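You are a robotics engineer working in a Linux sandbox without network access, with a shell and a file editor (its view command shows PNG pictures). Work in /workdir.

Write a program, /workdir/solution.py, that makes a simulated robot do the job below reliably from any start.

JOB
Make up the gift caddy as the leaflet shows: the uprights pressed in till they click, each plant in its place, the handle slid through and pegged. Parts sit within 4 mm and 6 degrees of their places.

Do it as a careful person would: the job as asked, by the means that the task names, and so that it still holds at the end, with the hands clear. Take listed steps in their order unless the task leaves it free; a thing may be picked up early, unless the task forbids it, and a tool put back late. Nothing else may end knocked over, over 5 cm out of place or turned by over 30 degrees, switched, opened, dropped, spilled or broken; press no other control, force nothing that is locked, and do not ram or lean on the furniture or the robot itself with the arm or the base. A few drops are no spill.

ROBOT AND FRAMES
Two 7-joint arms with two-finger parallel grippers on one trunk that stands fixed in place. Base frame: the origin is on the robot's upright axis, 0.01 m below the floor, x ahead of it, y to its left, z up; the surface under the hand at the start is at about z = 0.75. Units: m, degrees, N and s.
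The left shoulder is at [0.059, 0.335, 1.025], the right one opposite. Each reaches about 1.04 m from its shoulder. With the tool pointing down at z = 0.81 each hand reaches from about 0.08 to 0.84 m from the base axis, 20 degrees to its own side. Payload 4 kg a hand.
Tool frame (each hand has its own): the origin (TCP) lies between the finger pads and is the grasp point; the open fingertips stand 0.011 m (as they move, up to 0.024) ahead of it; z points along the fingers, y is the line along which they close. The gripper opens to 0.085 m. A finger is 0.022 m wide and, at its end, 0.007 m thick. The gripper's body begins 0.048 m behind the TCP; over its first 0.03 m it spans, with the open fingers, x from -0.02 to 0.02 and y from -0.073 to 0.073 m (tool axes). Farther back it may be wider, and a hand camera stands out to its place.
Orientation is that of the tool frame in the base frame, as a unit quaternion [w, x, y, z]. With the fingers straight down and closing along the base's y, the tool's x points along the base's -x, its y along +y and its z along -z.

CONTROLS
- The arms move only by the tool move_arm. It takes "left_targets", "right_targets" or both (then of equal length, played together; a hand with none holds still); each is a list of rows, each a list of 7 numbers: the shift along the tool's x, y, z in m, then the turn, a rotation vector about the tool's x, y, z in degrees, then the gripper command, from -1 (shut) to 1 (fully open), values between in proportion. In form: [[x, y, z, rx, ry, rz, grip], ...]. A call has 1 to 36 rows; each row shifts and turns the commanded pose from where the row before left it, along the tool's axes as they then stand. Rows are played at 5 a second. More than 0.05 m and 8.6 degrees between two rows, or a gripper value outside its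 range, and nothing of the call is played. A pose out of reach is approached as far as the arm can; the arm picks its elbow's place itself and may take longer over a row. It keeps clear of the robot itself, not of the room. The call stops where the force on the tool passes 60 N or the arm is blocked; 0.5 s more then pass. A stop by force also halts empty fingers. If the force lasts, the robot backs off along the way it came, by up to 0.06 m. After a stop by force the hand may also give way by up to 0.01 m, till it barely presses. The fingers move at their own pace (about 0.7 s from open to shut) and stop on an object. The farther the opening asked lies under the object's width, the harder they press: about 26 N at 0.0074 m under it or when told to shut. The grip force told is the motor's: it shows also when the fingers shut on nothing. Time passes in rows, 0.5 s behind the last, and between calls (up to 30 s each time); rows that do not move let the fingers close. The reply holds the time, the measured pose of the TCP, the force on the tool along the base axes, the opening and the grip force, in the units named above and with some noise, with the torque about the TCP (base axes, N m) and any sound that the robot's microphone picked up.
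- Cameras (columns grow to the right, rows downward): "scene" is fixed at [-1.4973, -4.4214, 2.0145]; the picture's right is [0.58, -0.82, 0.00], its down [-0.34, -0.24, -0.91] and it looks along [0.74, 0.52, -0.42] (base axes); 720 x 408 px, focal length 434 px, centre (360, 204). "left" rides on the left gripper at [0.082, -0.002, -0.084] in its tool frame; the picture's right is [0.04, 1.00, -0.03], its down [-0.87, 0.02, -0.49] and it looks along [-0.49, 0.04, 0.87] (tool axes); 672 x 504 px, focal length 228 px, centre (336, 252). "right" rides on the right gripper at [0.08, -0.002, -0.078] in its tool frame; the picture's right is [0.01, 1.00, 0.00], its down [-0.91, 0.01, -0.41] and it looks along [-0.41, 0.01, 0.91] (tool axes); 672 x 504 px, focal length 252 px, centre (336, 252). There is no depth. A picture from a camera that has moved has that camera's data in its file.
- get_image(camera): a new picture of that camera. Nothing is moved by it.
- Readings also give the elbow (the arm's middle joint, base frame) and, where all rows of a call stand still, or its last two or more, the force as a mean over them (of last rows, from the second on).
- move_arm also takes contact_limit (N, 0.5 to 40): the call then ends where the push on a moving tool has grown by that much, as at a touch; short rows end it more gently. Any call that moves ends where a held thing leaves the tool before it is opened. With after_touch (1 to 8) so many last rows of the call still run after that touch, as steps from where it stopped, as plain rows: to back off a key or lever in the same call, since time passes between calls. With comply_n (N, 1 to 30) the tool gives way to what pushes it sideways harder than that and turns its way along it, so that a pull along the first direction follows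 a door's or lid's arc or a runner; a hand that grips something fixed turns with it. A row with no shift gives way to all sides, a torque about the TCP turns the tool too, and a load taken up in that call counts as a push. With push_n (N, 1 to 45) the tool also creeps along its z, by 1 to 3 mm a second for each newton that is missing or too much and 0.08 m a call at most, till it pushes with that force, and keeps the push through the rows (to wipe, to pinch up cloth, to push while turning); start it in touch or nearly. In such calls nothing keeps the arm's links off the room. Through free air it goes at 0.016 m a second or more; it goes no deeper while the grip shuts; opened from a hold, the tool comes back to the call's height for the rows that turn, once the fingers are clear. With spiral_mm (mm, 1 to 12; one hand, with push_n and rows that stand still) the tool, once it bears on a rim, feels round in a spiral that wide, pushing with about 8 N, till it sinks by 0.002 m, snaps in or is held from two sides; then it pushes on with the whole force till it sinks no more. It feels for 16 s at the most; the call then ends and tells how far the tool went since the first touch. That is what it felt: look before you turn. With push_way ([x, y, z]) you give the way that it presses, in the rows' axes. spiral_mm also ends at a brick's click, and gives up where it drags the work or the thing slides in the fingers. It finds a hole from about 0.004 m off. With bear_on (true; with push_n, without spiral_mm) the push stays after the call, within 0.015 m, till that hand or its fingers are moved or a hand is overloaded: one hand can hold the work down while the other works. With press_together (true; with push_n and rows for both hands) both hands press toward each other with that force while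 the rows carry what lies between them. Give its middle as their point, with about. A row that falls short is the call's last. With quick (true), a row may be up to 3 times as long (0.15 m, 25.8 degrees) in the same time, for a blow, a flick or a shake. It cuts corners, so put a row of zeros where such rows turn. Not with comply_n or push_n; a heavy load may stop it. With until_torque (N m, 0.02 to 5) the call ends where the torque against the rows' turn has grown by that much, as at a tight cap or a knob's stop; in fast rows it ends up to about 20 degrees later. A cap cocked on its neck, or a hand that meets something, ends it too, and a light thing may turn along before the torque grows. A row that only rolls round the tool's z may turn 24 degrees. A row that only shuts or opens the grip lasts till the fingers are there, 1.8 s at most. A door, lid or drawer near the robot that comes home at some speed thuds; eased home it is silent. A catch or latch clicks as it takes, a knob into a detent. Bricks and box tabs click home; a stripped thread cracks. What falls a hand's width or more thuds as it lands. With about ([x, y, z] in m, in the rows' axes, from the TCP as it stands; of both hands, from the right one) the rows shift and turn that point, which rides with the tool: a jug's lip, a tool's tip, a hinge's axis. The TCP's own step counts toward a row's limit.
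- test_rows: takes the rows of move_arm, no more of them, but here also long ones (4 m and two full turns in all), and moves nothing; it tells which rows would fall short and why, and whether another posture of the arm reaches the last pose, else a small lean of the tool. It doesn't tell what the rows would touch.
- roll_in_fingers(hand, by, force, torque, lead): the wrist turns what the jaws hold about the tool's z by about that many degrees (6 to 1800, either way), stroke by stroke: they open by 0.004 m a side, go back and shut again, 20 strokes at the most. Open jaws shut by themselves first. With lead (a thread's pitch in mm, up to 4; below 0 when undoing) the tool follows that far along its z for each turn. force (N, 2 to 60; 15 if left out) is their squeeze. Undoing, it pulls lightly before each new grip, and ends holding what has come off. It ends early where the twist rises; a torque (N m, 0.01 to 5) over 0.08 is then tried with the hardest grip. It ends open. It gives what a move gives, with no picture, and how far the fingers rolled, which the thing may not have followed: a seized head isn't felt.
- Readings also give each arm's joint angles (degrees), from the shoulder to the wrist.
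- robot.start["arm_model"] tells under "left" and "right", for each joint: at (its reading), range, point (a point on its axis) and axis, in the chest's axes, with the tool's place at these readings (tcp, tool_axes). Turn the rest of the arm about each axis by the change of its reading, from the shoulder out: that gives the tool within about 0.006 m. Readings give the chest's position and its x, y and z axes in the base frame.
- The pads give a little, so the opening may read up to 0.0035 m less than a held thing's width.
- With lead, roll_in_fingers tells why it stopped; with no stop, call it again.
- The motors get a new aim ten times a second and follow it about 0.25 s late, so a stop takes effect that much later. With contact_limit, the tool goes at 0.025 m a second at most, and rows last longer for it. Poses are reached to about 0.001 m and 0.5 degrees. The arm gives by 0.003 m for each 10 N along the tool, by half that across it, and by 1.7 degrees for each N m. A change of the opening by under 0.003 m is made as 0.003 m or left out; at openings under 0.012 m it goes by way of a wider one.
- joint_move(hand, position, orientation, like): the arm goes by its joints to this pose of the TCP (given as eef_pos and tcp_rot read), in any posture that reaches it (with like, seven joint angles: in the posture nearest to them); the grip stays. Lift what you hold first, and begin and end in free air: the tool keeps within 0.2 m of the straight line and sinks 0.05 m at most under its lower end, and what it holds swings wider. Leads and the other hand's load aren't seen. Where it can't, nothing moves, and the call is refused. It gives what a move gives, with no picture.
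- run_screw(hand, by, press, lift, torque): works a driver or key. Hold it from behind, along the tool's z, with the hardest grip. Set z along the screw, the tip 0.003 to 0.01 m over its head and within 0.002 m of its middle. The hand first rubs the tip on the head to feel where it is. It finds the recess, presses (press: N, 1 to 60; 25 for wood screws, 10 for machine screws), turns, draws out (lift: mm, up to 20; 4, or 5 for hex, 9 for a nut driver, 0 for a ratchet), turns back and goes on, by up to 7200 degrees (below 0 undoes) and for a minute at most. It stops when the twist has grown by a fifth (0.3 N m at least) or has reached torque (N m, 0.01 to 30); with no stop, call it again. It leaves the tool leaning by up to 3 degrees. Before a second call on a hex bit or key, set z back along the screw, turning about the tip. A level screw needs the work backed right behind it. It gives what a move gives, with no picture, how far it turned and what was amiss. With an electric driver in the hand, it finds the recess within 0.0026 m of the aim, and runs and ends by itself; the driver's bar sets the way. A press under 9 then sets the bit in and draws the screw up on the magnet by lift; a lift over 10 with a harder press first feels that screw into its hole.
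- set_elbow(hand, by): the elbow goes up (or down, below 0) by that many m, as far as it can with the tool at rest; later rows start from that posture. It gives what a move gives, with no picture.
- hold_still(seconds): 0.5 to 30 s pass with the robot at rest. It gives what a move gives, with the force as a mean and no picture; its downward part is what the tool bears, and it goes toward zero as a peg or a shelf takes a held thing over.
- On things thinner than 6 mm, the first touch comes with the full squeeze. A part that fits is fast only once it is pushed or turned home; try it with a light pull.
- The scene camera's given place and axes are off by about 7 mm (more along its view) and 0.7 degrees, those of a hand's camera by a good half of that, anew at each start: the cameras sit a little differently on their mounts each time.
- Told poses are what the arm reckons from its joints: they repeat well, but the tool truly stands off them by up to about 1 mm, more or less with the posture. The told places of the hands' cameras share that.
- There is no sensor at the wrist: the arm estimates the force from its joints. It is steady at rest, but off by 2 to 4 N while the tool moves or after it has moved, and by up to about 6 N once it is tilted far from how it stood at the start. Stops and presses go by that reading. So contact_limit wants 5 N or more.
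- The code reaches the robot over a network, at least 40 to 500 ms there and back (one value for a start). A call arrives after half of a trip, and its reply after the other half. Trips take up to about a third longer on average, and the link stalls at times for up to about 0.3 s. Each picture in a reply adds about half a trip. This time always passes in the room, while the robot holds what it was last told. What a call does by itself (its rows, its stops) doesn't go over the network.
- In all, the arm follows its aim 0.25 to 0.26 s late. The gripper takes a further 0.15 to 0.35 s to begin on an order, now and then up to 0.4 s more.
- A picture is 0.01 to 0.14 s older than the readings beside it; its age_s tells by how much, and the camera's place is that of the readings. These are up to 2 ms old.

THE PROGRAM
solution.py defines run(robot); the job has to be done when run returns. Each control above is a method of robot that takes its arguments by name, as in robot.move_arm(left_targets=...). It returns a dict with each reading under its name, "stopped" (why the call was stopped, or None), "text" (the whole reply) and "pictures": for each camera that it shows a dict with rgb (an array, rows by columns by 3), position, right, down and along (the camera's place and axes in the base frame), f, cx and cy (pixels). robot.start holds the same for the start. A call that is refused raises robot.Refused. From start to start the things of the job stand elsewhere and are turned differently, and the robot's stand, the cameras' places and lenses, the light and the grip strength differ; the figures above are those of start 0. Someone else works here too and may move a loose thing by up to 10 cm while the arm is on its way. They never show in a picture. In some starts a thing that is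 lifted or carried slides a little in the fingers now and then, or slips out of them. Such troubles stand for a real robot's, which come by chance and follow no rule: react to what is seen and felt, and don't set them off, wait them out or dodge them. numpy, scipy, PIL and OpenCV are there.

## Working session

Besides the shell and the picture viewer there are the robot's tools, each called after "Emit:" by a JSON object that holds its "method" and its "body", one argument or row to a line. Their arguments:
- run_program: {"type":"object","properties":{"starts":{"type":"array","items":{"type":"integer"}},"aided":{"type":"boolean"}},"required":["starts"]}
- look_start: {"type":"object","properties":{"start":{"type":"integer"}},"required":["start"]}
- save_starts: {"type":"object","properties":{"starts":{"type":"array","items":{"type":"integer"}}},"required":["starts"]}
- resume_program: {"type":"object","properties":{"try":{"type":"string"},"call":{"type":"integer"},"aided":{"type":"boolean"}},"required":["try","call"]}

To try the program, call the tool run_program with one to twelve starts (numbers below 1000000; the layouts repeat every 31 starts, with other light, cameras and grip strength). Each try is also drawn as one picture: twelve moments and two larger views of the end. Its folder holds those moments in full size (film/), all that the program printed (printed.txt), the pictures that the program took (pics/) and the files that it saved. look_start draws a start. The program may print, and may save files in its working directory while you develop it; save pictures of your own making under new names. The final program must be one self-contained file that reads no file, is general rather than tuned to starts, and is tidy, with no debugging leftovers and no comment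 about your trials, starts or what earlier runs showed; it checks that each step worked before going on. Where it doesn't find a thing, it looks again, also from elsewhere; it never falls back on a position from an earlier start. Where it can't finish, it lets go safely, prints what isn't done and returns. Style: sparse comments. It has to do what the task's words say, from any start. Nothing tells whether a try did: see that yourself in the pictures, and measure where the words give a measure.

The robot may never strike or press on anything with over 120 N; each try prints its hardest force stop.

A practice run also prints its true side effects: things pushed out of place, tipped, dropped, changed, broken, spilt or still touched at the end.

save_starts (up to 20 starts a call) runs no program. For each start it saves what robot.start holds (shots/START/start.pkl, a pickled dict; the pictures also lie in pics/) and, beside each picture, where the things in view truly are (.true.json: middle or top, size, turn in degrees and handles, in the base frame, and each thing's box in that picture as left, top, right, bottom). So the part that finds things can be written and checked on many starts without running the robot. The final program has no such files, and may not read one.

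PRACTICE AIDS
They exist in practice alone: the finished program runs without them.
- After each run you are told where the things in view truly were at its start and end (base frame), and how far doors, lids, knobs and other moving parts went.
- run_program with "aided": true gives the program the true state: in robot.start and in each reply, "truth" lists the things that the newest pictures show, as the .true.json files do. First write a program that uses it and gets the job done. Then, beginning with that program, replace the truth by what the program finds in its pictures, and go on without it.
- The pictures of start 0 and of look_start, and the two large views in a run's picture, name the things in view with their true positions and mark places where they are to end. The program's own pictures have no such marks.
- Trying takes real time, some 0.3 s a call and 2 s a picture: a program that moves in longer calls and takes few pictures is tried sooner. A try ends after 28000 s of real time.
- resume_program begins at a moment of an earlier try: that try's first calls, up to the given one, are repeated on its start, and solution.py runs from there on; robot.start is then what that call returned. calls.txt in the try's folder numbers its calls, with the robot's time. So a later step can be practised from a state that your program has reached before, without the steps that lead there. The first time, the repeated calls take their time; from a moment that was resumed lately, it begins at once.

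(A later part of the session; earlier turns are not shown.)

```bash
cd /workdir/dev; cat p6_job.py
```

```text
# ---------------------------------------------------------------- the job

SURVEY = {"right": [(0.46, -0.26, 1.08, -20, 24), (0.50, -0.10, 1.08, -5, 14), (0.58, -0.12, 1.09, -80, 5), (0.65, -0.25, 1.10, 180, -6),
                    (0.62, -0.52, 1.10, 170, 0), (0.58, -0.60, 1.09, 80, 8), (0.46, -0.56, 1.08, 20, 10)],
          "left": [(0.47, 0.36, 1.08, -40, 12), (0.60, 0.42, 1.09, 275, 5), (0.65, 0.18, 1.10, 180, -6), (0.56, 0.06, 1.08, 80, 2),
                   (0.52, -0.02, 1.08, 5, 10), (0.45, 0.12, 1.08, 15, 26)]}
ROUNDS, STEPS, STALLS = 25, 25, 8


def must(why, what):
    if why:
        raise Trouble(f"{what}: {why}")


class Job:
    def __init__(self, robot):
        self.rig, self.scene, self.rng = Rig(robot), Scene(), np.random.default_rng(0)
        self.arms = list(self.rig.arms.values())
        self.surveys = self.stalls = 0
        for arm in self.arms:
            arm.view_of(robot.start["pictures"][arm.name])

    @property
    def held(self):
        return [arm.held for arm in self.arms if arm.held]

    def other(self, arm):
        return self.rig.arms[OTHER[arm.name]]

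    def around(self, arm):
        return self.scene.obstacles(arm.held) + STAND + self.other(arm).solid()

    # ---- moving about

    def travel(self, arm, goal, joints=None):
        """Takes the hand through free air."""
        q, worth = arm.chain.styles(goal[None, None])
        near = np.abs(q[0, :, 0] - (arm.joints if joints is None else joints)).max(1) / (400 if joints is None else 5)
        joints = q[0, (np.maximum(worth[0], -2) - near).argmax(), 0]
        arm.haven, arm.bound, why = None, goal, "no free way"
        for _ in range(3):
            for hop in route(arm.chain, arm.joints, joints, arm.balls(), self.around(arm), bool(arm.held), self.rng) or ():
                why = arm.swing_to(goal if np.array_equal(hop, joints) else arm.chain.forward(hop)[0], hop)
                if why:
                    break
            if not why:
                arm.haven = goal
                return
            note("travel", why)
            if not any(harmless in why for harmless in ("no free way", "refused", "left the tool")):
                raise Trouble(f"the {arm.name} hand didn't get through: {why}")
        raise NoWay(f"no way for the {arm.name} hand")

    def park(self, arm):
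        """Takes a hand out of the way; with a load it stays over the bench."""
        spot = (0.5, 0.45 * SIDE[arm.name] - 0.08, self.scene.table + 0.38) if arm.held else (0.28, 0.72 * SIDE[arm.name], 1.1)
        if dist(arm.pose[:3, 3], spot) > 0.02:
            poses = np.array([frame(spot, R @ (arm.pose[:3, :3] if arm.held else tool_down(0))) for R in spins(12)])
            q, worth = arm.chain.styles(poses[:, None])
            k, style = np.unravel_index((worth - np.abs(q[:, :, 0] - arm.joints).max(2) / 150).argmax(), worth.shape)
            self.travel(arm, poses[k], q[k, style, 0])

    # ---- looking

    def survey(self):
        """Looks over the whole bench, each time from slightly different places."""
        views = []
        for arm in self.arms[::-1]:
            if not arm.held:
                self.park(self.other(arm))
                for stop in SURVEY[arm.name]:
                    x, y, z, yaw, pitch = stop + self.rng.uniform(-1, 1, 5) * (0.03, 0.03, 0, 10, 3) * bool(self.surveys)
                    with suppress(NoWay):
                        views.append(self.look_from(arm, frame((x, y, z), tool_down(yaw, pitch))))
        self.surveys += 1
        self.scene.read(views, self.held)

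    def look_from(self, arm, goal, joints=None):
        self.travel(arm, goal, joints)
        arm.opening = OPEN
        arm.rest(3 if arm.width < OPEN - 0.003 else 1)
        return arm.snap()

    def look(self, arm):
        """A new picture, checked for things that have gone from their places."""
        arm.rest(loaded=True)
        view, scene = arm.snap(), self.scene
        for thing in [scene.caddy, *scene.loose]:
            if thing not in self.held and dist(view.eye, thing.middle) < 0.5:
                bare, seen = share([view], thing, "bench", scene.cover(thing))
                note(bare > 0.15 and seen > 0.3, "bare", thing.shape.name, bare, seen)
                if bare > 0.4 and seen > 0.5:
                    raise Trouble(f"the {thing.shape.name} is gone from its place")
        return view

    def watch(self, arm, probes, wish, keep_off):
        """A picture of the probes by a free hand."""
        worker = self.other(arm)
        cover = worker.solid() + solid_of(self.scene.things, worker.held)
        for goal, joints in itertools.islice(vantages(arm, probes, wish, self.around(arm) + keep_off, cover), 4):
            with suppress(NoWay):
                return self.look_from(arm, goal, joints)
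        raise Trouble("no view of the work")

    def refit(self, views, thing):
        """Corrects a thing's pose; returns whether it was in sight."""
        scene = self.scene
        seen, cover = copy(thing), scene.cover(thing)
        if thing.shape in PLANTS and np.prod(share(views, thing, "bench", cover, POT_RINGS)) > 0.16 + 0.05 * self.stalls:
            raise Trouble(f"the {thing.shape.name} isn't where it was")
        if thing.shape in PLANTS or thing is scene.bar_seat.part or not in_sight(views, thing, cover):
            return False
        tilt = 0.3 if thing.shape is UPRIGHT or thing.pose[2, 2] < 0.9999 else 0.03
        quality = fit(views, seen, (3, 3, 0.5, tilt, tilt, 1), (8, 4, 2), cover)
        note("refit", seen, quality, thing.pose)
        if quality < 0.4:
            raise Trouble(f"the {thing.shape.name} isn't where it was")
        scene.move(thing, seen.pose)
        return True

    def feel_out(self, arm, views, slips):
        """Finds how the held thing sits in the fingers, trying these slips (mm across, mm down, degrees)."""
        thing, tool = arm.held, arm.pose
        cover = self.scene.cover(thing)
        play = (4, 2, 4, 3, 4, 0.1) if thing.shape in PLANTS else (4, 0.7, 4, 0.4, 4, 0.4)
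        best = (0, thing.pose)
        for x, down, lean in slips:
            trial = Thing(thing.shape, shifted(tool @ nudge((x, 0, 0, 0, lean, 0)) @ arm.hold, -down / 1000 * Z), thing.scale)
            quality = fit(views, trial, play, (10, 6, 3, 2) if len(slips) > 1 else (4, 2), cover, tool)
            best = max(best, (quality - 0.03 * bool(x or down or lean), trial.pose), key=lambda pair: pair[0])
            if quality > 0.85:
                break
        note("in hand", Thing(thing.shape, best[1], thing.scale), best[0], thing.pose)
        if best[0] > 0.4:
            thing.pose = best[1]
            arm.take(thing)
        return best[0]

    # ---- handling

    def fetch(self, errand):
        arm, thing, grip = errand.arm, errand.thing, errand.grip
        thing.pose = thing.pose @ errand.pick_turn
        width, near = grip.width * thing.scale, 0.075 if thing.shape in (UPRIGHT, *PLANTS) else 0.04

        def tool(up):
            return raised(thing.pose @ grip.pose(thing.scale), up)

        self.park(self.other(arm))
        self.travel(arm, tool(errand.pick_lift), errand.pick_joints)
        arm.opening = OPEN
        self.refit([self.look(arm)], thing)
        arm.opening = pick_opening(grip, thing.scale)
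        must(arm.line(tool(near), 0.025), "on the way down")
        self.refit([self.look(arm)], thing)
        must(arm.line(tool(near - 0.005)), "on the way down")
        arm.feel(tool(0), 0.02)
        must(dist(arm.pose[:3, 3], tool(0)[:3, 3]) > 0.004 and "something is in the way", f"reaching round the {thing.shape.name}")
        if thing.shape in PLANTS:
            arm.grip(width)
            arm.snug()
            for _ in range(2):
                arm.shift(-0.003 * Z, 0.002, loaded=True)
                arm.shift(0.003 * Z, loaded=True)
                arm.snug()
        else:
            arm.grip(0.0)
            thing.pose = shifted(thing.pose, -carry(inv(arm.pose), thing.point(*grip.spot))[1] * arm.pose[:3, 1])
        note("grip", arm.width * 1000, width * 1000, arm.squeeze)
        if arm.squeeze < 8 or not (0.6 * width if thing.shape in PLANTS else width - 0.004) < arm.width < width + 0.005:
            raise Trouble(f"the fingers didn't close on the {thing.shape.name}")
        arm.grasp = grip
        arm.take(thing)
        if thing in self.scene.loose:
            self.lift(errand)

    def lift(self, errand):
        arm, start = errand.arm, errand.arm.aim
        why = arm.shift(0.03 * Z, 0.008)
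        if errand.plain and (why or arm.slid > 0.003):
            arm.line(start, 0.008, contact_limit=6)
            arm.let_go(pick_opening(errand.grip, errand.thing.scale))
            raise Trouble(f"the {errand.thing.shape.name} didn't hold")
        arm.snug() if errand.thing.shape in PLANTS else None
        must(arm.line(shifted(start, errand.pick_lift * Z), 0.03), "lifting")

    def release(self, errand):
        arm = errand.arm
        arm.let_go(put_opening(errand.grip, errand.thing.scale))
        start = arm.pose
        arm.haven = raised(start, max(errand.lift, 0.08))
        if errand.seat:
            if not errand.seat.part:
                self.scene.loose.remove(errand.thing)
            errand.seat.part = errand.thing
            errand.seat.done = errand.thing.shape in PLANTS or self.rig.clicked
            if not errand.sliding:
                errand.thing.pose = errand.home
        must(arm.line(raised(start, 0.02), 0.01) or arm.line(raised(start, errand.lift), 0.025), "drawing back")
        arm.haven = None

    def sink(self, errand, gap):
        """Feels the held thing down from `gap` over its seat; returns whether it went in."""
        arm = errand.arm
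        must(arm.close_in(errand.tool(errand.mouth + gap), arm.hold[:3, 3], -Z), "coming over the seat")
        arm.feel(shifted(arm.aim, ((errand.short or -0.004) - errand.height) * Z), 0.004)
        note("down", errand.height * 1000)
        if errand.height < errand.short + min(errand.mouth / 4, 0.004 if errand.short else 1) + 0.01 * (not errand.seat):
            return True
        arm.shift((errand.mouth + 0.015 - min(errand.height, errand.mouth)) * Z, 0.01)
        return False

    def aim_at_seat(self, errand, views, slips):
        """Measures the held thing against its seat."""
        scene, thing = self.scene, errand.thing
        marks = [scene.caddy] * self.refit(views, scene.caddy)
        if errand.seat and thing.shape is PEG:
            self.verify(scene.bar_seat, views)
            must(not scene.bar_seat.done and "it has slid along", "the handle")
            marks = [scene.bar_seat.part.near(errand.place[:3, 3], 0.05)]
        for view, mark in itertools.product(views, marks):
            register(view, mark, scene.cover(scene.caddy if mark is scene.caddy else scene.bar_seat.part))
        if self.feel_out(errand.arm, views, slips) < 0.4:
            raise Trouble(f"the {thing.shape.name} can't be made out in the fingers")
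        note("miss", (errand.home - thing.pose)[:2, 3] * 1000, errand.height * 1000)

    def lower(self, errand):
        """Brings the held thing over its place and down; the other hand watches where that takes more care."""
        arm, thing, viewer = errand.arm, errand.thing, self.other(errand.arm)
        self.park(viewer)
        self.travel(arm, errand.tool(errand.lift), errand.joints)
        own = self.look(arm)
        if (self.refit([own], self.scene.caddy) or not errand.seat) and errand.plain and arm.slid < 0.002 and thing.shape is not PEG:
            if thing.shape in PLANTS or self.feel_out(arm, [own], STILL) > 0.6:
                if self.sink(errand, 0.018 if thing.shape in PLANTS else 0.008):
                    return
                own = self.look(arm)
        ring = np.c_[circle(1, count=4), np.zeros(4)]
        probes = np.r_[carry(thing.pose, ring * min(0.02, thing.shape.size[0] / 2) + 0.01 * Z),
                       carry(errand.place, ring * 0.008 + (errand.mouth + 0.005) * Z)[:4 * (thing.shape not in PLANTS)]]
        across = arm.pose[:3, 1]
        sweep = union((hand_solid(0.06) + HAND_CAMERAS).at(errand.tool(up)) for up in (0, errand.lift / 2))
        side = self.watch(viewer, probes, lambda d: 3 * np.abs(d @ across) - 3 - 2 * np.abs(d[:, 2] - 0.4), sweep)
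        planned = arm.hold
        self.aim_at_seat(errand, [own, side], SLID if errand.plain else SWUNG)
        moved = inv(planned) @ arm.hold
        if dist(rotvec(moved[:3, :3])) > 8:
            raise Trouble(f"the {thing.shape.name} has turned in the fingers")
        must(arm.line(errand.tool(errand.height), 0.02, 4), "over the seat")
        for _ in range(3):
            if errand.seat and thing.shape not in PLANTS:
                must(arm.line(errand.tool(errand.mouth + 0.012), 0.02, 4), "coming over the seat")
                self.aim_at_seat(errand, [self.look(arm), viewer.snap()], STILL)
            if self.sink(errand, 0.004):
                return
            self.aim_at_seat(errand, [self.look(arm), viewer.snap()], SLID)
        raise Trouble(f"the {thing.shape.name} doesn't go in")

    def press(self, seat):
        """Presses on a part's top with the shut fingertips, harder and harder till it is home."""
        part, scene = seat.part, self.scene
        top = part.point(0, 0, part.shape.size[2])
        arm, goal, joints = press_stance(self.arms, top, scene.obstacles(part) + STAND)
        must(not arm and "out of reach", f"pressing the {part.shape.name}")
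        self.park(self.other(arm))
        self.travel(arm, shifted(goal, 0.06 * Z), joints)
        arm.opening = OPEN
        self.verify(seat, [self.look(arm)])
        arm.grip(0.0)
        self.rig.heard.clear()
        must(arm.line(shifted(goal, part.point(0, 0, part.shape.size[2] + 0.008) - top), 0.02), "coming over the part")
        arm.shift(-0.03 * Z, 0.004, contact_limit=6, loaded=True)
        for force in (15, 25, 35, 45, 45) if part.shape is UPRIGHT else (8,):
            if not self.rig.clicked:
                why = arm.rest(6, push_n=force, push_way=[float(v) for v in -arm.pose[2, :3]], loaded=True)
                note("push", force, why, arm.force, self.rig.heard, (carry(arm.pose, press_tip(arm.pose)) - top) * 1000)
        arm.aim = arm.pose
        seat.done = True
        must(arm.line(arm.haven, 0.015), "drawing back")
        arm.opening = OPEN
        self.verify(seat, [self.look(arm)])

    def verify(self, seat, views):
        self.refit(views, self.scene.caddy)
        if not self.scene.check(views, seat):
            raise Trouble(f"the {seat.shape.name} isn't in its seat")

    def thread(self, errand):
        """Slides the held handle through the windows that lie ahead of it, and home."""
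        arm, bar, scene = errand.arm, errand.thing, self.scene
        if bar in scene.loose:
            self.park(self.other(arm))
            self.travel(arm, errand.home @ frame(-BAR_RUN * bar.scale * X) @ inv(arm.hold), errand.joints)
        posts = sorted((t for t in scene.fitted if t.shape is UPRIGHT), key=lambda t: t.middle @ errand.home[:3, 0])
        for post, behind in zip(posts, (None, posts[0])):
            if (post.middle - bar.point(BAR_END, 0, 0)) @ errand.home[:3, 0] > 0:
                self.enter(errand, post, behind)
        axis = bar.pose[:3, 0]
        must(arm.shift(axis * ((errand.home - bar.pose)[:3, 3] @ axis - errand.short), 0.005, loaded=True), "sliding the handle home")

    def enter(self, errand, post, behind):
        """Gets the handle's tip into an upright's window."""
        arm, bar, scene, viewer = errand.arm, errand.thing, self.scene, self.other(errand.arm)
        axis, tip = errand.home[:3, 0], np.array([BAR_END * bar.scale, 0, 0])

        def window():
            return post.point(0, 0, WINDOW_Z)

        def gap():
            return (window() - carry(bar.pose, tip)) @ axis

        def measure(views, slips):
            self.refit(views, scene.caddy)
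            head, cover = post.near(window(), 0.08), scene.cover(post)
            must(fit(views, head, (2, 2, 2, 0.1, 0.1, 0.3), (4, 3, 2), cover, frame(window())) < 0.3 and "not found", "the window")
            note("post", head, 1, post.pose)
            post.pose = head.pose
            for view in views:
                register(view, head, cover)
            if self.feel_out(arm, views, slips) < 0.4:
                raise Trouble("the handle can't be made out in the fingers")

        self.park(viewer) if behind else None
        must(arm.shift(bar.pose[:3, 0] * (gap() - 0.02), 0.012, loaded=True), "sliding the handle")
        probes = carry(frame(window(), errand.home[:3, :3]), [(x, y, z) for x in (-0.012, -0.03) for y, z in ((0, 0.011), (0.009, 0), (-0.009, 0))])
        sweep = union((hand_solid(0.03) + HAND_CAMERAS).at(shifted(arm.pose, t * axis)) for t in (0.04, 0.08))
        for _ in range(3):
            views = [self.watch(viewer, probes, lambda d: -3 * d[:, 2] - 2 * np.abs(d @ axis + 0.4), sweep)]
            first = unit(np.cross(axis, views[0].eye - window()))
            views.append(self.watch(viewer, probes, lambda d: 4 * np.abs(d @ first) - 3.6 - 2 * np.abs(d @ axis + 0.3), sweep))
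            measure(views, SLID)
            if behind:
                pivot = behind.point(0, 0, WINDOW_Z)
                pivot = bar.pose[:3, 3] + bar.pose[:3, 0] * ((pivot - bar.pose[:3, 3]) @ bar.pose[:3, 0])
                goal = frame(pivot, swing(bar.pose[:3, 0], window() - pivot)) @ frame(-pivot) @ bar.pose
            else:
                goal = frame(window() - axis * (gap() + tip[0]), errand.home[:3, :3])
            note("tip", (carry(goal, tip) - carry(bar.pose, tip)) * 1000, rotvec(goal[:3, :3] @ bar.pose[:3, :3].T))
            if behind:
                why = arm.line(goal @ inv(bar.pose) @ arm.aim, 0.02, 4, loaded=True)
            else:
                why = arm.close_in(shifted(goal, (gap() - 0.009) * axis) @ inv(arm.hold), carry(arm.hold, tip), axis)
            must(why, "aiming the handle")
            arm.feel(shifted(arm.aim, bar.pose[:3, 0] * (gap() + 0.002)), 0.003)
            measure([viewer.snap()], STILL)
            note("in", gap() * 1000)
            if gap() < 0.002:
                return
            must(arm.shift(bar.pose[:3, 0] * (gap() - 0.02), 0.005, loaded=True), "drawing the handle back")
        raise Trouble("the handle doesn't go into the window")

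    # ---- the order of work

    def choose(self):
        """The best way to fill the hardest of the seats whose turn it is."""
        scene, due = self.scene, self.scene.due
        astray = self.held or [t for t in scene.loose if scene.caddy.solid.distance(t.middle * (1, 1, 0) + scene.table * Z) < 0.005]
        for thing in scene.loose if not scene.fitted and not astray else ():
            errand = hemmed_in(scene, thing, self.arms) and relay(scene, thing, [], self.arms, self.rng)
            if errand and errand.arm:
                return errand
        for seat in best_order(scene, self.arms):
            errands = [Errand(scene, thing, seat).plan(self.arms) for thing in astray[:1] or scene.loose
                       if thing.shape is seat.shape and not seat.part and (self.stalls < 3 or not self.held)]
            if any(errand.arm for errand in errands):
                return max(errands, key=lambda errand: errand.worth)
        for thing in astray[:1] or self.rng.permutation([t for t in scene.loose if t.shape in [seat.shape for seat in due]]):
            errand = relay(scene, thing, [seat for seat in due if seat.shape is thing.shape], self.arms, self.rng)
            if errand and errand.arm:
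                return errand
        raise Trouble(f"no {due[0].shape.name} within reach")

    def advance(self):
        scene = self.scene
        seat = next((seat for seat in scene.due if seat.part), None)
        if seat and seat.shape is not BAR and not self.held:
            return self.press(seat)
        errand = Stroke(scene, seat.part, seat).plan(self.arms) if seat and not self.held else self.choose()
        must(not errand.arm and "out of reach", f"the {errand.thing.shape.name}")
        note("PLAN", errand, errand.seat)
        if not self.held:
            self.fetch(errand)
        self.rig.heard.clear()
        (self.thread if errand.sliding else self.lower)(errand)
        self.release(errand)
        if not errand.seat:
            self.stalls = min(self.stalls, 1)
            return self.survey()
        errand.arm.opening = OPEN
        self.verify(errand.seat, [self.look(errand.arm)])
        self.stalls = 0

    def back_off(self):
        """Takes the hands out of the work after a setback."""
        for arm in self.arms:
            arm.aim = arm.pose
            if arm.haven is not None and dist(arm.pose[:3, 3], arm.haven[:3, 3]) > 0.01:
                if arm.held is self.scene.bar_seat.part or not arm.held:
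                    arm.let_go(min(arm.width + 0.016, OPEN))
                    arm.haven = raised(arm.pose, np.clip(self.scene.table + 0.26 - arm.pose[2, 3], 0.05, 0.15))
                arm.line(arm.haven, 0.02)
            arm.haven = None

    def work(self):
        """Takes step after step; looks the bench over anew after each setback, and at the end."""
        for _ in range(ROUNDS):
            try:
                self.back_off()
                if self.stalls != 1 or not self.held:
                    self.survey()
                if not self.scene.due:
                    return
                for _ in range(STEPS):
                    if self.scene.due:
                        self.advance()
            except Exception as trouble:
                print(f"Setback: {trouble}")
                note(not isinstance(trouble, Trouble), trouble)
                self.stalls += 1
                for arm in self.arms:
                    arm.mishaps.append(arm.bound)
                if self.stalls == STALLS:
                    return

    def run(self):
        for arm in self.arms:
            arm.shift((1.1 - arm.pose[2, 3]) * Z)
        self.work()
        for arm in self.arms:
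            with suppress(Exception):
                self.back_off()
                if arm.held:
                    errand = relay(self.scene, arm.held, [], self.arms, self.rng)
                    self.travel(arm, errand.tool(errand.lift), errand.joints)
                    arm.shift(-(errand.lift + 0.02) * Z, 0.005, contact_limit=6)
                    self.release(errand)
        for arm in self.arms:
            with suppress(Exception):
                self.park(arm)
        undone = [f"{seat.shape.name} (step {seat.step})" for seat in self.scene.seats if not seat.done]
        print("Not in place: " + ", ".join(undone) if undone else "The gift caddy is made up.")


STILL = [(0, 0, 0)]
SLID = list(itertools.product((0, -8, 8), (0, 8, 16), (0, -5, 5)))
SWUNG = SLID + list(itertools.product((0,), (0, 10), leans(10, 18, 26, 34, 42, 50, 60)))


def run(robot):
    Job(robot).run()
```

```bash
cd /workdir/dev; cat p5_plan.py
```

```text
# ---------------------------------------------------------------- planning

STAND = box((-0.25, -0.45, 0), (0.18, 0.45, 0.76)) + rod((-0.13, 0, 0.7), (-0.13, 0, 1.6), 0.06)
BEST_STANCE = 3.5
BAR_RUN = BAR_END + SLOT_X + 0.03


def spread(poses, points):
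    return np.einsum("nij,kj->nki", poses[:, :3, :3], points) + poses[:, None, :3, 3]


def room(poses, balls, obstacles):
    """The clearance of balls that ride with the tool, for each pose."""
    return (obstacles.distance(spread(poses, balls[0])) - balls[1]).min(1)


def elbow_room(arm, joints, obstacles):
    links, radii = arm.chain.balls(*arm.chain.forward(joints)[1:])
    return (obstacles.distance(links) - radii).min(-1)


def stances(arm, ways, opening, obstacles, count=100):
    """The best ways (rows of poses, the first in free air): their indices, the joints at their starts and their worth."""
    q, worth = arm.chain.styles(ways)
    able = np.flatnonzero(worth.max(1) > -np.inf)
    worth -= arm.shyness(ways[:, 0])[:, None]
    gap = np.min([room(poses, hand_balls(round(opening * 1000)), obstacles) for poses in ways[able, 1:].swapaxes(0, 1)], 0)
    worth[able] += np.where(gap > 0.001, 2 * np.minimum(gap / 0.007, 1) + 0.5 * np.minimum(gap / 0.02, 1), -np.inf)[:, None]
    way, style = np.unravel_index(np.argsort(-worth, axis=None)[:count], worth.shape)
    keep = (worth[way, style] > -np.inf) & (elbow_room(arm, q[way, style], obstacles).min(1) > 0.005)
    return way[keep], q[way, style][keep, 0], worth[way, style][keep]


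def raised(poses, by):
    """Poses drawn out of the work: upward, or backward where one finger is lower than the other."""
    return shifted(poses, by * np.where(np.abs(poses[..., 2:3, 1]) < 0.2, Z, -poses[..., :3, 2]))


def pick_opening(grip, scale):
    return min(grip.width * scale + (0.016 if grip.width > 0.04 else 0.024), OPEN)


def put_opening(grip, scale):
    return grip.width * scale + 0.009


class Errand:
    """A thing's way to a seat, or to a spot on the bench. `pick_turn` and `turn` choose among its like sides,
    `mouth` is the seat's depth and `short` how far from home the hand has to leave it."""

    def __init__(self, scene, thing, seat=None, spot=None):
        self.scene, self.thing, self.seat, self.spot = scene, thing, seat, spot
        shape = thing.shape
        self.sliding = bool(seat) and shape is BAR
        self.pick_lift = 0.11 if shape is UPRIGHT else 0.15
        self.lift = {UPRIGHT: 0.1, BAR: 0.04, PEG: 0.06}.get(shape, 0.15) if seat else 0.15
        self.mouth = {UPRIGHT: CADDY_TOP - SLOT_FLOOR, PEG: PIN}.get(shape, CADDY_TOP - POT_FLOOR) * thing.scale * bool(seat)
        self.plain = thing.pose[2, 2] > 0.99
        self.worth = -np.inf
        self.arm = self.grip = self.pick_turn = self.pick_joints = self.turn = self.joints = self.short = None

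    @property
    def place(self):
        return self.scene.place(self.seat) if self.seat else self.spot

    @property
    def home(self):
        return self.place @ self.turn

    @property
    def height(self):
        return self.thing.pose[2, 3] - self.home[2, 3]

    def tool(self, up):
        return shifted(self.home, up * Z) @ inv(self.arm.hold)

    def picks(self, arm, grip, obstacles):
        thing = self.thing
        poses = thing.pose @ thing.shape.turns @ grip.pose(thing.scale)
        ways = np.stack([raised(poses, self.pick_lift), raised(poses, 0.05), poses], 1)
        way, joints, worth = stances(arm, ways, pick_opening(grip, thing.scale), obstacles)
        return way, joints, worth - 3 * np.abs(poses[way, 2, 1])

    def puts(self, arm, tool, opening, obstacles):
        """Stances for setting the thing down with the tool at that pose in its frame, each with how far short it stops."""
        shape, s = self.thing.shape, self.thing.scale
        homes = self.place @ shape.turns
        out = -homes[:, :3, 0] if self.sliding else Z
        found = []
        for k, short in enumerate({UPRIGHT: (0,), BAR: (0, 0.038 * s), PEG: (0.003, 0.017 * s)}.get(shape, (0, 0.016)) if self.seat else (0,)):
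            ends = shifted(homes @ tool, short * out)
            run = [shifted(homes @ tool, t * BAR_RUN * s * out) for t in (1, 0.7, 0.4)] if self.sliding else [shifted(ends, self.lift * Z)]
            way, joints, worth = stances(arm, np.stack(run + [raised(ends, self.lift / 2), ends], 1), opening, obstacles)
            found.append((way, joints, worth - 0.8 * k, np.full(len(way), short)))
        return [np.concatenate(column) for column in zip(*found)]

    def pair(self, arm, grip, tool, picks, obstacles):
        """Keeps the best match of these pick stances with a put stance, if it beats the plan so far."""
        way, joints, worth = picks
        put_way, put_joints, put_worth, short = self.puts(arm, tool, put_opening(grip, self.thing.scale), obstacles)
        apart = np.abs(joints[:, None] - put_joints)
        total = worth[:, None] + put_worth - apart.max(2) / 400 - apart.sum(2) / 1200 - grip.cost
        total[(joints[:, None, [1, 5]] * put_joints[:, [1, 5]] < 0).any(2)] -= 3
        if total.max(initial=-np.inf) > self.worth:
            i, j = np.unravel_index(total.argmax(), total.shape)
            turns = self.thing.shape.turns
            self.worth, self.arm, self.grip, self.pick_turn, self.pick_joints = total[i, j], arm, grip, turns[way[i]], joints[i]
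            self.turn, self.joints, self.short = turns[put_way[j]], put_joints[j], short[j]

    def plan(self, arms):
        thing = self.thing
        obstacles = self.scene.obstacles(thing) + STAND
        for arm in arms:
            if arm.held is thing:
                self.plain = False
                self.pair(arm, arm.grasp, inv(arm.hold), ([0], arm.joints[None], np.full(1, 3.0)), obstacles)
                return self
        for grip, arm in itertools.product(thing.shape.grips, arms):
            if 2 * BEST_STANCE - grip.cost > self.worth:
                picks = self.picks(arm, grip, obstacles)
                if len(picks[0]):
                    self.pair(arm, grip, grip.pose(thing.scale), picks, obstacles)
        return self


class Stroke(Errand):
    """A further push of the handle once it is in the uprights."""
    GRIPS = bar_grips(-0.141, -0.085, -0.03, 0.03, 0.085, 0.141)

    def plan(self, arms):
        bar, gap = self.thing, self.place[:3, 3] - self.thing.pose[:3, 3]
        forward = frame(R=turn(Z, 180 * (gap @ self.place[:3, 0] < 0)))
        bar.pose = bar.like(self.place @ forward)
        obstacles = self.scene.obstacles(bar) + STAND
        options = list(itertools.product(self.GRIPS, BAR.turns[::2], (1, 0.6, 0.3)))
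        starts = np.array([bar.pose @ side @ grip.pose(bar.scale) for grip, side, _ in options])
        run = [shifted(starts, t * np.outer([part for *_, part in options], gap)) for t in np.linspace(0, 1, 8)]
        ways = np.stack([raised(starts, self.pick_lift), raised(starts, 0.05), *run, raised(run[-1], self.lift)], 1)
        for arm in arms:
            for way, joints, worth in zip(*stances(arm, ways, 0.04, obstacles, 2000)):
                grip, side, part = options[way]
                if worth - grip.cost + 5 * part > self.worth:
                    self.worth, self.arm, self.grip, self.pick_joints = worth - grip.cost + 5 * part, arm, grip, joints
                    self.pick_turn, self.turn, self.short = side, forward @ side, (1 - part) * dist(gap)
        return self


def best_order(scene, arms):
    """The seats whose turn it is, in the order that leaves the hands the most room."""
    @lru_cache(None)
    def leeway(seat, filled):
        s, best = scene.scale, -np.inf
        obstacles = scene.obstacles() + STAND + scene.filling(filled)
        errand = Errand(scene, Thing(seat.shape, frame(), s), seat)
        for grip, arm in itertools.product(seat.shape.grips, arms):
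            if BEST_STANCE - grip.cost > best:
                best = (errand.puts(arm, grip.pose(s), put_opening(grip, s), obstacles)[2] - grip.cost).max(initial=best)
        return round(best, 1)

    orders = itertools.permutations(sorted(scene.due, key=lambda seat: -scene.place(seat)[0, 3]))
    return max(orders, key=lambda seats: sorted(leeway(seat, frozenset(seats[:k])) for k, seat in enumerate(seats)))


def hemmed_in(scene, thing, arms):
    """Whether a loose thing would be hard to take once the caddy is full."""
    errand, obstacles = Errand(scene, thing), scene.obstacles(*scene.loose) + STAND + scene.filling(scene.seats)
    return not any((errand.picks(arm, grip, obstacles)[2] > 1).any() for grip, arm in itertools.product(thing.shape.grips, arms))


def relay(scene, thing, seats, arms, rng):
    """An errand to a bare spot, where possible one from which the thing can be taken to one of the seats."""
    shape, fallback = thing.shape, None
    obstacles = solid_of(scene.things, thing) + scene.clutter + scene.leaflet.solid
    spots = scene.bare[np.argsort(np.linalg.norm(scene.bare - (*scene.caddy.pose[:2, 3] * (0.8, 0.5), scene.table), axis=1)
                                  + rng.uniform(0, 0.2, len(scene.bare)))]
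    tries = 0
    for spot in spots:
        rest = shape.rests[tries // 20]
        moved = Thing(shape, frame(spot, turn(Z, rng.uniform(0, 360))) @ frame(rest[:3, 3] * thing.scale, rest[:3, :3]), thing.scale)
        points, radii = moved.solid.balls()
        if (obstacles.distance(points) - radii).min() > 0.025 and scene.caddy.solid.distance(points).min() > 0.05:
            first = Errand(scene, thing, spot=moved.pose).plan(arms)
            if not first.plain or thing.pose[2, 3] > scene.table + 0.015:
                fallback = max(first, fallback or first, key=lambda e: e.worth)
            if first.arm and all(Errand(scene, moved, seat).plan(arms).arm for seat in seats[:1]):
                return first
            tries += 1
            if tries == 30:
                break
    return fallback


def press_stance(arms, top, obstacles):
    """The arm, pose and joints with which shut fingertips come down on a point."""
    axes = np.array([tool_down(yaw, pitch) for yaw in range(0, 360, 15) for pitch in leans(0, 12, 24, 36)])
    poses = np.array([frame(top - R @ press_tip(R), R) for R in axes])
    best = (-np.inf, None, None, None)
    for arm in arms:
        for way, joints, worth in zip(*stances(arm, np.stack([shifted(poses, 0.06 * Z), poses], 1), 0.0, obstacles, 2000)):
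            worth -= angle(axes[way, :, 2], -Z) / 30 + np.abs(joints - arm.joints).max() / 100
            best = max(best, (worth, arm, poses[way], joints), key=lambda option: option[0])
    return best[1:]


def press_tip(R):
    return np.array([np.clip(-R[2, 0] * 0.1, -0.011, 0.011), 0, fingertip(0)])


def vantages(arm, probes, wish, obstacles, cover):
    """Yields poses and joints, best first, from which the arm's camera sees the probes; `wish` rates directions."""
    sights = np.array([turn(Z, yaw) @ turn(Y, -rise)[:, 0] for rise in range(5, 86, 16)
                       for yaw in np.arange(0, 360, 20 / np.cos(np.radians(rise)))])
    target, least = probes.mean(0), 2.2 * np.linalg.norm(probes - probes.mean(0), axis=1).max()
    poses, bonus = [], []
    for sight, liking in zip(sights, wish(sights)):
        for reach in (0.14, 0.18, 0.23, 0.3, 0.4):
            eye = target + reach * sight
            if liking > -3 and reach > least and cover.hides(eye, probes).mean() < 0.3:
                axes = swing(Z, -sight) @ np.array(spins(10))
                poses += [frame(eye - R @ arm.mount[:3, 3], R) for R in axes]
                bonus += [liking - reach / 0.1 - 3 * cover.hides(eye, probes).mean()] * len(axes)
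    poses = np.reshape(poses, (-1, 4, 4))
    ways = np.stack([shifted(poses, t * (Z - 0.5 * poses[:, :3, 2])) for t in (0, 0.07, 0.15)], 1)
    q, worth = arm.chain.styles(ways)
    _, elbow, wrist = arm.chain.forward(q[:, :, 0])
    crowding = np.maximum(0.28 - arm.chain.side * elbow[..., 1], 0) + np.maximum(0.2 - wrist[..., 0] - arm.chain.side * wrist[..., 1], 0)
    worth += (bonus - arm.shyness(poses))[:, None] - np.abs(q[:, :, 0] - arm.joints).max(2) / 200 - crowding / 0.08
    given = []
    for k in np.argsort(-worth.max(1))[:(worth.max(1) > -np.inf).sum()]:
        joints = q[k, worth[k].argmax()]
        if all(np.abs(joints[0] - other).max() > 25 for other in given):
            if min(room(ways[k], hand_balls(85, 0.025), obstacles).min(), elbow_room(arm, joints, obstacles).min()) > 0.025:
                given.append(joints[0])
                yield poses[k], joints[0]


def route(chain, start, goal, balls, obstacles, loaded, rng):
    """Postures between which the arm can swing in straight joint moves; the goal is the last."""
    def survey(q):
        T, elbow, wrist = chain.forward(q)
        links, radii = chain.balls(elbow, wrist)
        points = spread(T, balls[0])
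        gaps = obstacles.distance(np.concatenate([points, links], 1)) - np.r_[balls[1], radii]
        return T, gaps.min(1), (points[..., 2] - balls[1]).min(1)

    both = np.array([start, goal])
    ends, end_gap, end_low = survey(both)
    lean = angle(ends[:, :3, 2], -Z).max() + (25 if loaded else 120)

    def fine(q):
        T, gap, low = survey(q)
        away = np.linalg.norm(T[:, None, :3, 3] - ends[:, :3, 3], axis=-1) + np.abs(q[:, None] - both).max(-1) / 1000
        need = np.minimum((end_gap - 0.003 + 0.1 * away).min(1), 0.025)
        return (gap > need) & (low > min(end_low.min() - 0.015, 0.96)) & (angle(T[:, :3, 2], -Z) < lean)

    def direct(a, b):
        """Whether joint_move takes the straight way between postures."""
        p = chain.forward(a[..., None, :] + np.linspace(0, 1, 9)[:, None] * (b - a)[..., None, :])[0][..., :3, 3]
        p = p - p[..., :1, :]
        line = unit(p[..., -1:, :])
        along = np.clip((p * line).sum(-1), 0, np.linalg.norm(p[..., -1:, :], axis=-1))
        bulge = np.linalg.norm(p - along[..., None] * line, axis=-1).max(-1)
        return (bulge < 0.16) & (p[..., 2].min(-1) > np.minimum(p[..., -1, 2], 0) - 0.035)

    def passable(a, b):
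        return fine(np.linspace(a, b, int(np.abs(a - b).max() / 4) + 4)).all()

    def drawn_back(T, q, count):
        """Postures like q with the hand raised and drawn back."""
        by = rng.uniform(0, 0.3, (count, 1)) * (Z - T[:3, 2] * rng.uniform(0, 1, (count, 1)) + rng.normal(0, 0.15, (count, 3)))
        options = chain.inverse(shifted(T, by)[:, None], chain.STYLES)
        return options[np.arange(count), np.abs(options - q).max(2).argmin(1)]

    if direct(start, goal) and passable(start, goal):
        return [goal]
    nodes, free, blocked = both, set(), {(0, 1)}
    for scatter in (4, 10, 20, 30):
        near, far = (np.r_[[q] * 20, drawn_back(T, q, 180)] for T, q in zip(ends, both))
        t = np.clip(rng.uniform(-0.25, 1.25, (200, 1)) + rng.normal(0, scatter / 120, (200, 7)), 0, 1)
        fresh = rng.permutation(near + t * (far - near) + rng.normal(size=(200, 7)) * scatter * rng.uniform(0, 1, (200, 1)))
        fresh = fresh[chain.ease(fresh) > -0.1]
        nodes = np.r_[nodes, fresh[fine(fresh)][:45]]
        cost = (np.linalg.norm(nodes[:, None] - nodes, axis=-1) + 30) * direct(*np.broadcast_arrays(nodes[:, None], nodes))
        for hop in blocked:
            cost[hop] = cost[hop[::-1]] = 0
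        for _ in range(150):
            length, before = dijkstra(cost, indices=0, return_predecessors=True)
            if np.isinf(length[1]):
                break
            path = [1]
            while path[0]:
                path.insert(0, before[path[0]])
            for hop in zip(path, path[1:]):
                if hop not in free and not passable(*nodes[list(hop)]):
                    blocked.add(hop)
                    cost[hop] = cost[hop[::-1]] = 0
                    cost[list(hop)] *= 1.03
                    break
                free.add(hop)
            else:
                return list(nodes[path[1:]])
    return None
```

```bash
cd /workdir/dev; cat p3_arm.py; cat debug.py
```

```text
# ---------------------------------------------------------------- the arms

class Trouble(Exception):
    """A step didn't go as planned."""


class NoWay(Trouble):
    """No free way to a pose was found."""


def note(*words):
    pass


class Arm:
    """`hold` is the held thing's pose in the tool, `grasp` the Grip on it, `haven` the last pose in free air,
    `bound` where the hand was last sent and `mishaps` where it had been sent when things went wrong."""

    def __init__(self, rig, name):
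        self.rig, self.name = rig, name
        start = rig.reply
        axes = np.array(start["chest axes"], float).T
        self.shoulder = np.array(start["chest position"]) + axes @ np.array([0.059, 0.333 * SIDE[name], 0.0])
        self.chain = Chain(SIDE[name], self.shoulder)
        self.aim = self.pose
        self.opening = float(np.clip(self.width, 0, OPEN))
        self.lens = Lens()
        self.mounts, self.mishaps, self.bound = [], [], self.pose
        self.held = self.hold = self.grasp = self.haven = None
        self.held_width = 0.0

    def reading(self, key):
        return self.rig.reply[f"{self.name}_{key}"]

    @property
    def pose(self):
        w, x, y, z = self.reading("tcp_rot")
        return frame(self.reading("eef_pos"), Rotation.from_quat([x, y, z, w]).as_matrix())

    @property
    def width(self):
        return float(self.reading("grip_width"))

    @property
    def force(self):
        return np.array(self.reading("contact_force"), float)

    @property
    def told_mount(self):
        mounts = np.array(self.mounts)
        return frame(mounts[:, :3, 3].mean(0), Rotation.from_matrix(mounts[:, :3, :3]).mean().as_matrix())

    @property
    def mount(self):
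        return self.told_mount @ self.lens.correction

    @property
    def joints(self):
        return np.array(self.reading("joint angles"), float)

    @property
    def squeeze(self):
        return float(self.reading("grip_force"))

    @property
    def empty(self):
        return self.squeeze < 6 or self.width < 0.6 * self.held_width

    @property
    def slid(self):
        return abs(self.width - self.held_width)

    def shyness(self, poses):
        """The cost of trying again what has gone wrong before."""
        return sum((1.5 * np.exp(-(((poses - T) * (2, 2, 2, 25)) ** 2).sum((1, 2))) for T in self.mishaps), np.zeros(len(poses)))

    def solid(self):
        T, elbow = self.pose, np.array(self.reading("elbow"))
        wrist = carry(T, (0, 0, -WRIST_TO_TCP))
        return ((hand_solid(self.width) + HAND_CAMERAS).at(T) + rod(wrist, elbow, 0.056)
                + rod(elbow, self.shoulder, 0.056) + rod(self.shoulder, self.shoulder - 0.3 * Z, 0.056))

    def rows(self, poses):
        """The rows, in the controller's steps of 0.1 mm and 0.1 degrees, and the pose at which they end."""
        rows, last = [], self.aim
        for T in poses:
            step = inv(last) @ T
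            shift, spin = step[:3, 3].round(4), rotvec(step[:3, :3]).round(1)
            rows.append([float(v) for v in (*shift, *spin, 2 * self.opening / OPEN - 1)])
            last = last @ frame(shift, turn(spin, 1))
        return rows, last

    def play(self, poses, loaded=False, **options):
        """Runs through the poses; returns why it stopped early, or None."""
        for i in range(0, len(poses), 36):
            rows, end = self.rows(poses[i:i + 36])
            reply = self.rig.call("move_arm", **{f"{self.name}_targets": rows}, **options)
            short = next((f"{k}: {v}" for k, v in reply.items() if "out of reach" in k), None)
            why = reply["stopped"] or short
            off = inv(end) @ self.pose
            if why or (not loaded and (dist(off[:3, 3]) > 0.003 or dist(rotvec(off[:3, :3])) > 1.5)):
                self.aim = self.pose
            else:
                self.aim = end @ frame(off[:3, 3] * 0.2 * (not loaded), turn(rotvec(off[:3, :3]), 0.2 * (not loaded)))
            self.rig.mind_loads()
            if why:
                return why
        return None

    def line(self, goal, step=0.04, degrees=7.0, **options):
        return self.play(blend(self.aim, goal, step, degrees), **options)

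    def shift(self, by, step=0.04, **options):
        return self.line(shifted(self.aim, by), step, **options)

    def close_in(self, goal, tip, way):
        """Comes up to a pose along `way` in stages, taking out the arm's sideways lag at `tip` (tool frame)."""
        why = self.line(shifted(goal, -0.015 * way), 0.02, 4.0)
        for step in (0.006, 0.005, 0.004):
            lag = carry(self.pose, tip) - carry(goal, tip)
            why = why or self.shift(step * way - 0.6 * (lag - way * (lag @ way)), 0.003, loaded=True)
        note("poise", (carry(self.pose, tip) - carry(goal, tip)) * 1000)
        return why

    def feel(self, goal, step):
        """Goes towards a pose till it meets something; a stop after which nothing pushes back doesn't count."""
        way, before = unit(goal[:3, 3] - self.aim[:3, 3]), self.force
        for _ in range(3):
            why = self.shift(way * ((goal - self.aim)[:3, 3] @ way), step, contact_limit=7, loaded=True)
            note("feel", bool(why), (goal - self.pose)[:3, 3] @ way * 1000, self.force - before)
            if not why or (before - self.force) @ way > 3.5 or (goal - self.pose)[:3, 3] @ way < 0.007:
                return

    def take(self, thing):
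        self.held, self.hold, self.held_width = thing, inv(self.pose) @ thing.pose, self.width

    def balls(self):
        hand = hand_balls(round(self.width * 1000), 0.025)
        load = self.held.shape.solid.at(self.hold, self.held.scale).balls(0.025) if self.held else (hand[0][:0], hand[1][:0])
        return np.r_[hand[0], load[0]], np.r_[hand[1], load[1]]

    def rest(self, rows=1, **options):
        return self.play([self.aim] * rows, **options)

    def grip(self, opening, **options):
        self.opening = float(np.clip(opening, 0, OPEN))
        self.rest(2, **options)
        return self.width

    def snug(self):
        """Closes step by step till the pads hold, short of their full force."""
        while self.opening > 0.025 and (self.squeeze < 11 or self.width - self.opening < 0.0035):
            self.grip(self.opening - 0.0055 if self.squeeze < 11 else self.width - 0.0066)

    def let_go(self, opening):
        self.held = None
        self.grip(max(opening, self.width + 0.006), loaded=True)

    def swing_to(self, goal, joints):
        """Goes by the joints; returns why it didn't get there, or None."""
        x, y, z, w = Rotation.from_matrix(goal[:3, :3]).as_quat()
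        try:
            reply = self.rig.call("joint_move", hand=self.name, position=[float(v) for v in goal[:3, 3]],
                                  orientation=[float(v) for v in (w, x, y, z)], like=[float(v) for v in joints])
        except self.rig.robot.Refused as refusal:
            return f"refused: {refusal}"
        off = inv(goal) @ self.pose
        arrived = not reply["stopped"] and dist(off[:3, 3]) < 0.004 and dist(rotvec(off[:3, :3])) < 2
        self.aim = goal if arrived else self.pose
        self.rig.mind_loads()
        return reply["stopped"]

    def snap(self):
        picture = self.rig.call("get_image", camera=self.name)["pictures"][self.name]
        return self.view_of(picture)

    def view_of(self, picture):
        U, _, V = np.linalg.svd(np.c_[picture["right"], picture["down"], picture["along"]])
        told = frame(picture["position"], U @ V)
        self.mounts.append(inv(self.pose) @ told)
        tool = told @ inv(self.told_mount)
        blind = hand_solid(self.width).at(tool) + self.rig.arms[OTHER[self.name]].solid()
        return View(self.lens, picture, told, tool, blind)


class Rig:
    def __init__(self, robot):
        self.robot, self.reply = robot, dict(robot.start)
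        self.heard = []
        self.arms = {hand: Arm(self, hand) for hand in HANDS}

    @property
    def clicked(self):
        return any("snap" in sound or "click" in sound for sound in self.heard)

    def call(self, control, **arguments):
        reply = getattr(self.robot, control)(**arguments)
        self.reply.update(reply)
        for arm in self.arms.values():
            if arm.held:
                arm.held.pose = arm.pose @ arm.hold
        self.heard += [str(reply["heard"])] if reply.get("heard") else []
        return reply

    def mind_loads(self):
        for arm in self.arms.values():
            if arm.held and arm.empty:
                thing, arm.held = arm.held, None
                arm.rest(4, loaded=True)
                if arm.empty:
                    raise Trouble(f"the {thing.shape.name} slipped out of the fingers")
                arm.held = thing


import pickle, time, traceback
_T0 = time.time()
_log = open("log.txt", "w", buffering=1)
_D = dict(rig=None, job=None, n=0, views=[], truth={})
_NAME = {'upright':'handle upright','handle':'handle bar','peg':'handle peg','caddy':'plant caddy','white heather':'mini heather','purple heather':'mini heather','red cyclamen':'mini cyclamen'}
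def _f(w):
    if isinstance(w, np.ndarray): return '[' + ' '.join('%.1f' % v for v in w.ravel()) + ']'
    if isinstance(w, (float, np.floating)): return '%.4g' % w
    if isinstance(w, Errand): return '%s %s %s w%.0f lean %d short %.0f worth %.1f' % (w.arm.name, w.thing.shape.name, _f(w.thing.pose[:2, 3] * 1000), w.grip.width * 1000, w.grip.lean, w.short * 1000, w.worth)
    if isinstance(w, Exception): return 'EXC ' + traceback.format_exc()
    if isinstance(w, Seat): return 'seat ' + _f(w.at * 1000)
    return str(w)
def _err(th):
    P = th.solid.balls()[0]; L = th.shape.solid.balls()[0]; c = th.point(*(L.min(0) + L.max(0)) / 2)
    T = [t for t in _D['rig'].reply.get('truth') or [] if t['name'] == _NAME.get(th.shape.name) and 'centre' in t]
    if not T: return ''
    t = min(T, key=lambda t: dist(t['centre'], c))
    return 'err %s tilt %s' % (_f((c - t['centre']) * 1000), t.get('tilt'))
def note(*w):
    if isinstance(w[0], (bool, np.bool_)):
        if not w[0]: return
        w = w[1:]
    if len(w) == 4 and isinstance(w[1], Thing):
        th, b = w[1], w[3]
        w = (w[0], th.shape.name, 'q%.2f' % w[2], 'd', (th.pose - b)[:3, 3] * 1000, rotvec(th.pose[:3, :3] @ b[:3, :3].T), _err(th))
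    print('%d %.0f' % (_D['n'], _D['rig'].reply['time_s']), *map(_f, w), file=_log)
_call = Rig.call
def _c(self, control, **a):
    _D['rig'] = self; _D['n'] += 1
    if _D['n'] > 1200 or time.time() - _T0 > 2700: raise KeyboardInterrupt
    r = _call(self, control, **a)
    if (r.get('stopped') and 'as much as was asked' not in r['stopped']) or r.get('heard'): note(' *', control, str(r.get('stopped'))[:90], r.get('heard'), [(round(x.width*1000,1), x.squeeze) for x in self.arms.values() if x.width<0.08])
    return r
Rig.call = _c
_snap = Arm.snap
def _s(self):
    v = _snap(self); job = _D['job']; S = job.scene
    things = [(t.shape.name, t.pose, t.scale) for t in ([S.caddy, S.leaflet, *S.loose] if S.caddy else []) if t]
    _D['views'].append(dict(n=_D['n'], hand=self.name, png=cv2.imencode('.png', v.rgb)[1], f=v.f, centre=v.centre + 0.5, told=v.told, tool=v.tool, blind=list(vars(v.blind).values()),
        lens=(self.lens.correction, self.lens.cast), things=things, seats=[(s.part and s.part.pose, s.done) for s in S.seats], table=S.table, scale=S.scale, truth=self.rig.reply.get('truth'),
        held={a.name: S.things.index(a.held) for a in job.arms if a.held and a.held in S.things}, clutter=list(vars(S.clutter).values()), lenses={a.name:(a.lens.correction,a.lens.cast) for a in job.arms}, pose=self.pose, width=self.width))
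    return v
Arm.snap = _s
_init = Job.__init__
def _i(self, robot):
    _D['job'] = self; _init(self, robot); _D['rig'] = self.rig
Job.__init__ = _i
_must = Trouble.__init__
def _t(self, *a):
    _must(self, *a); note('TROUBLE', *a)
Trouble.__init__ = _t
_run = run
def run(robot):
    t0 = time.process_time()
    try: _run(robot)
    except BaseException: traceback.print_exc(file=_log); print(traceback.format_exc()[-300:])
    note('END cpu', time.process_time() - t0, ''.join('0?1'[bool(s.part)+bool(s.done)] for s in _D['job'].scene.seats))
    pickle.dump(_D['views'], open('views.pkl', 'wb'))

_watch = Job.watch
def _w(self, arm, probes, *a):
    v = _watch(self, arm, probes, *a); note('watch', arm.name, (v.eye - probes.mean(0)) * 1000); return v
Job.watch = _w

_adv = Job.advance
def _a(self):
    pickle.dump(_D['views'], open('views.pkl', 'wb')) if _D['n'] % 7 == 0 else None
    _adv(self)
Job.advance = _a
ROUNDS, STALLS = 10, 4
#Arm.grip = _g
```

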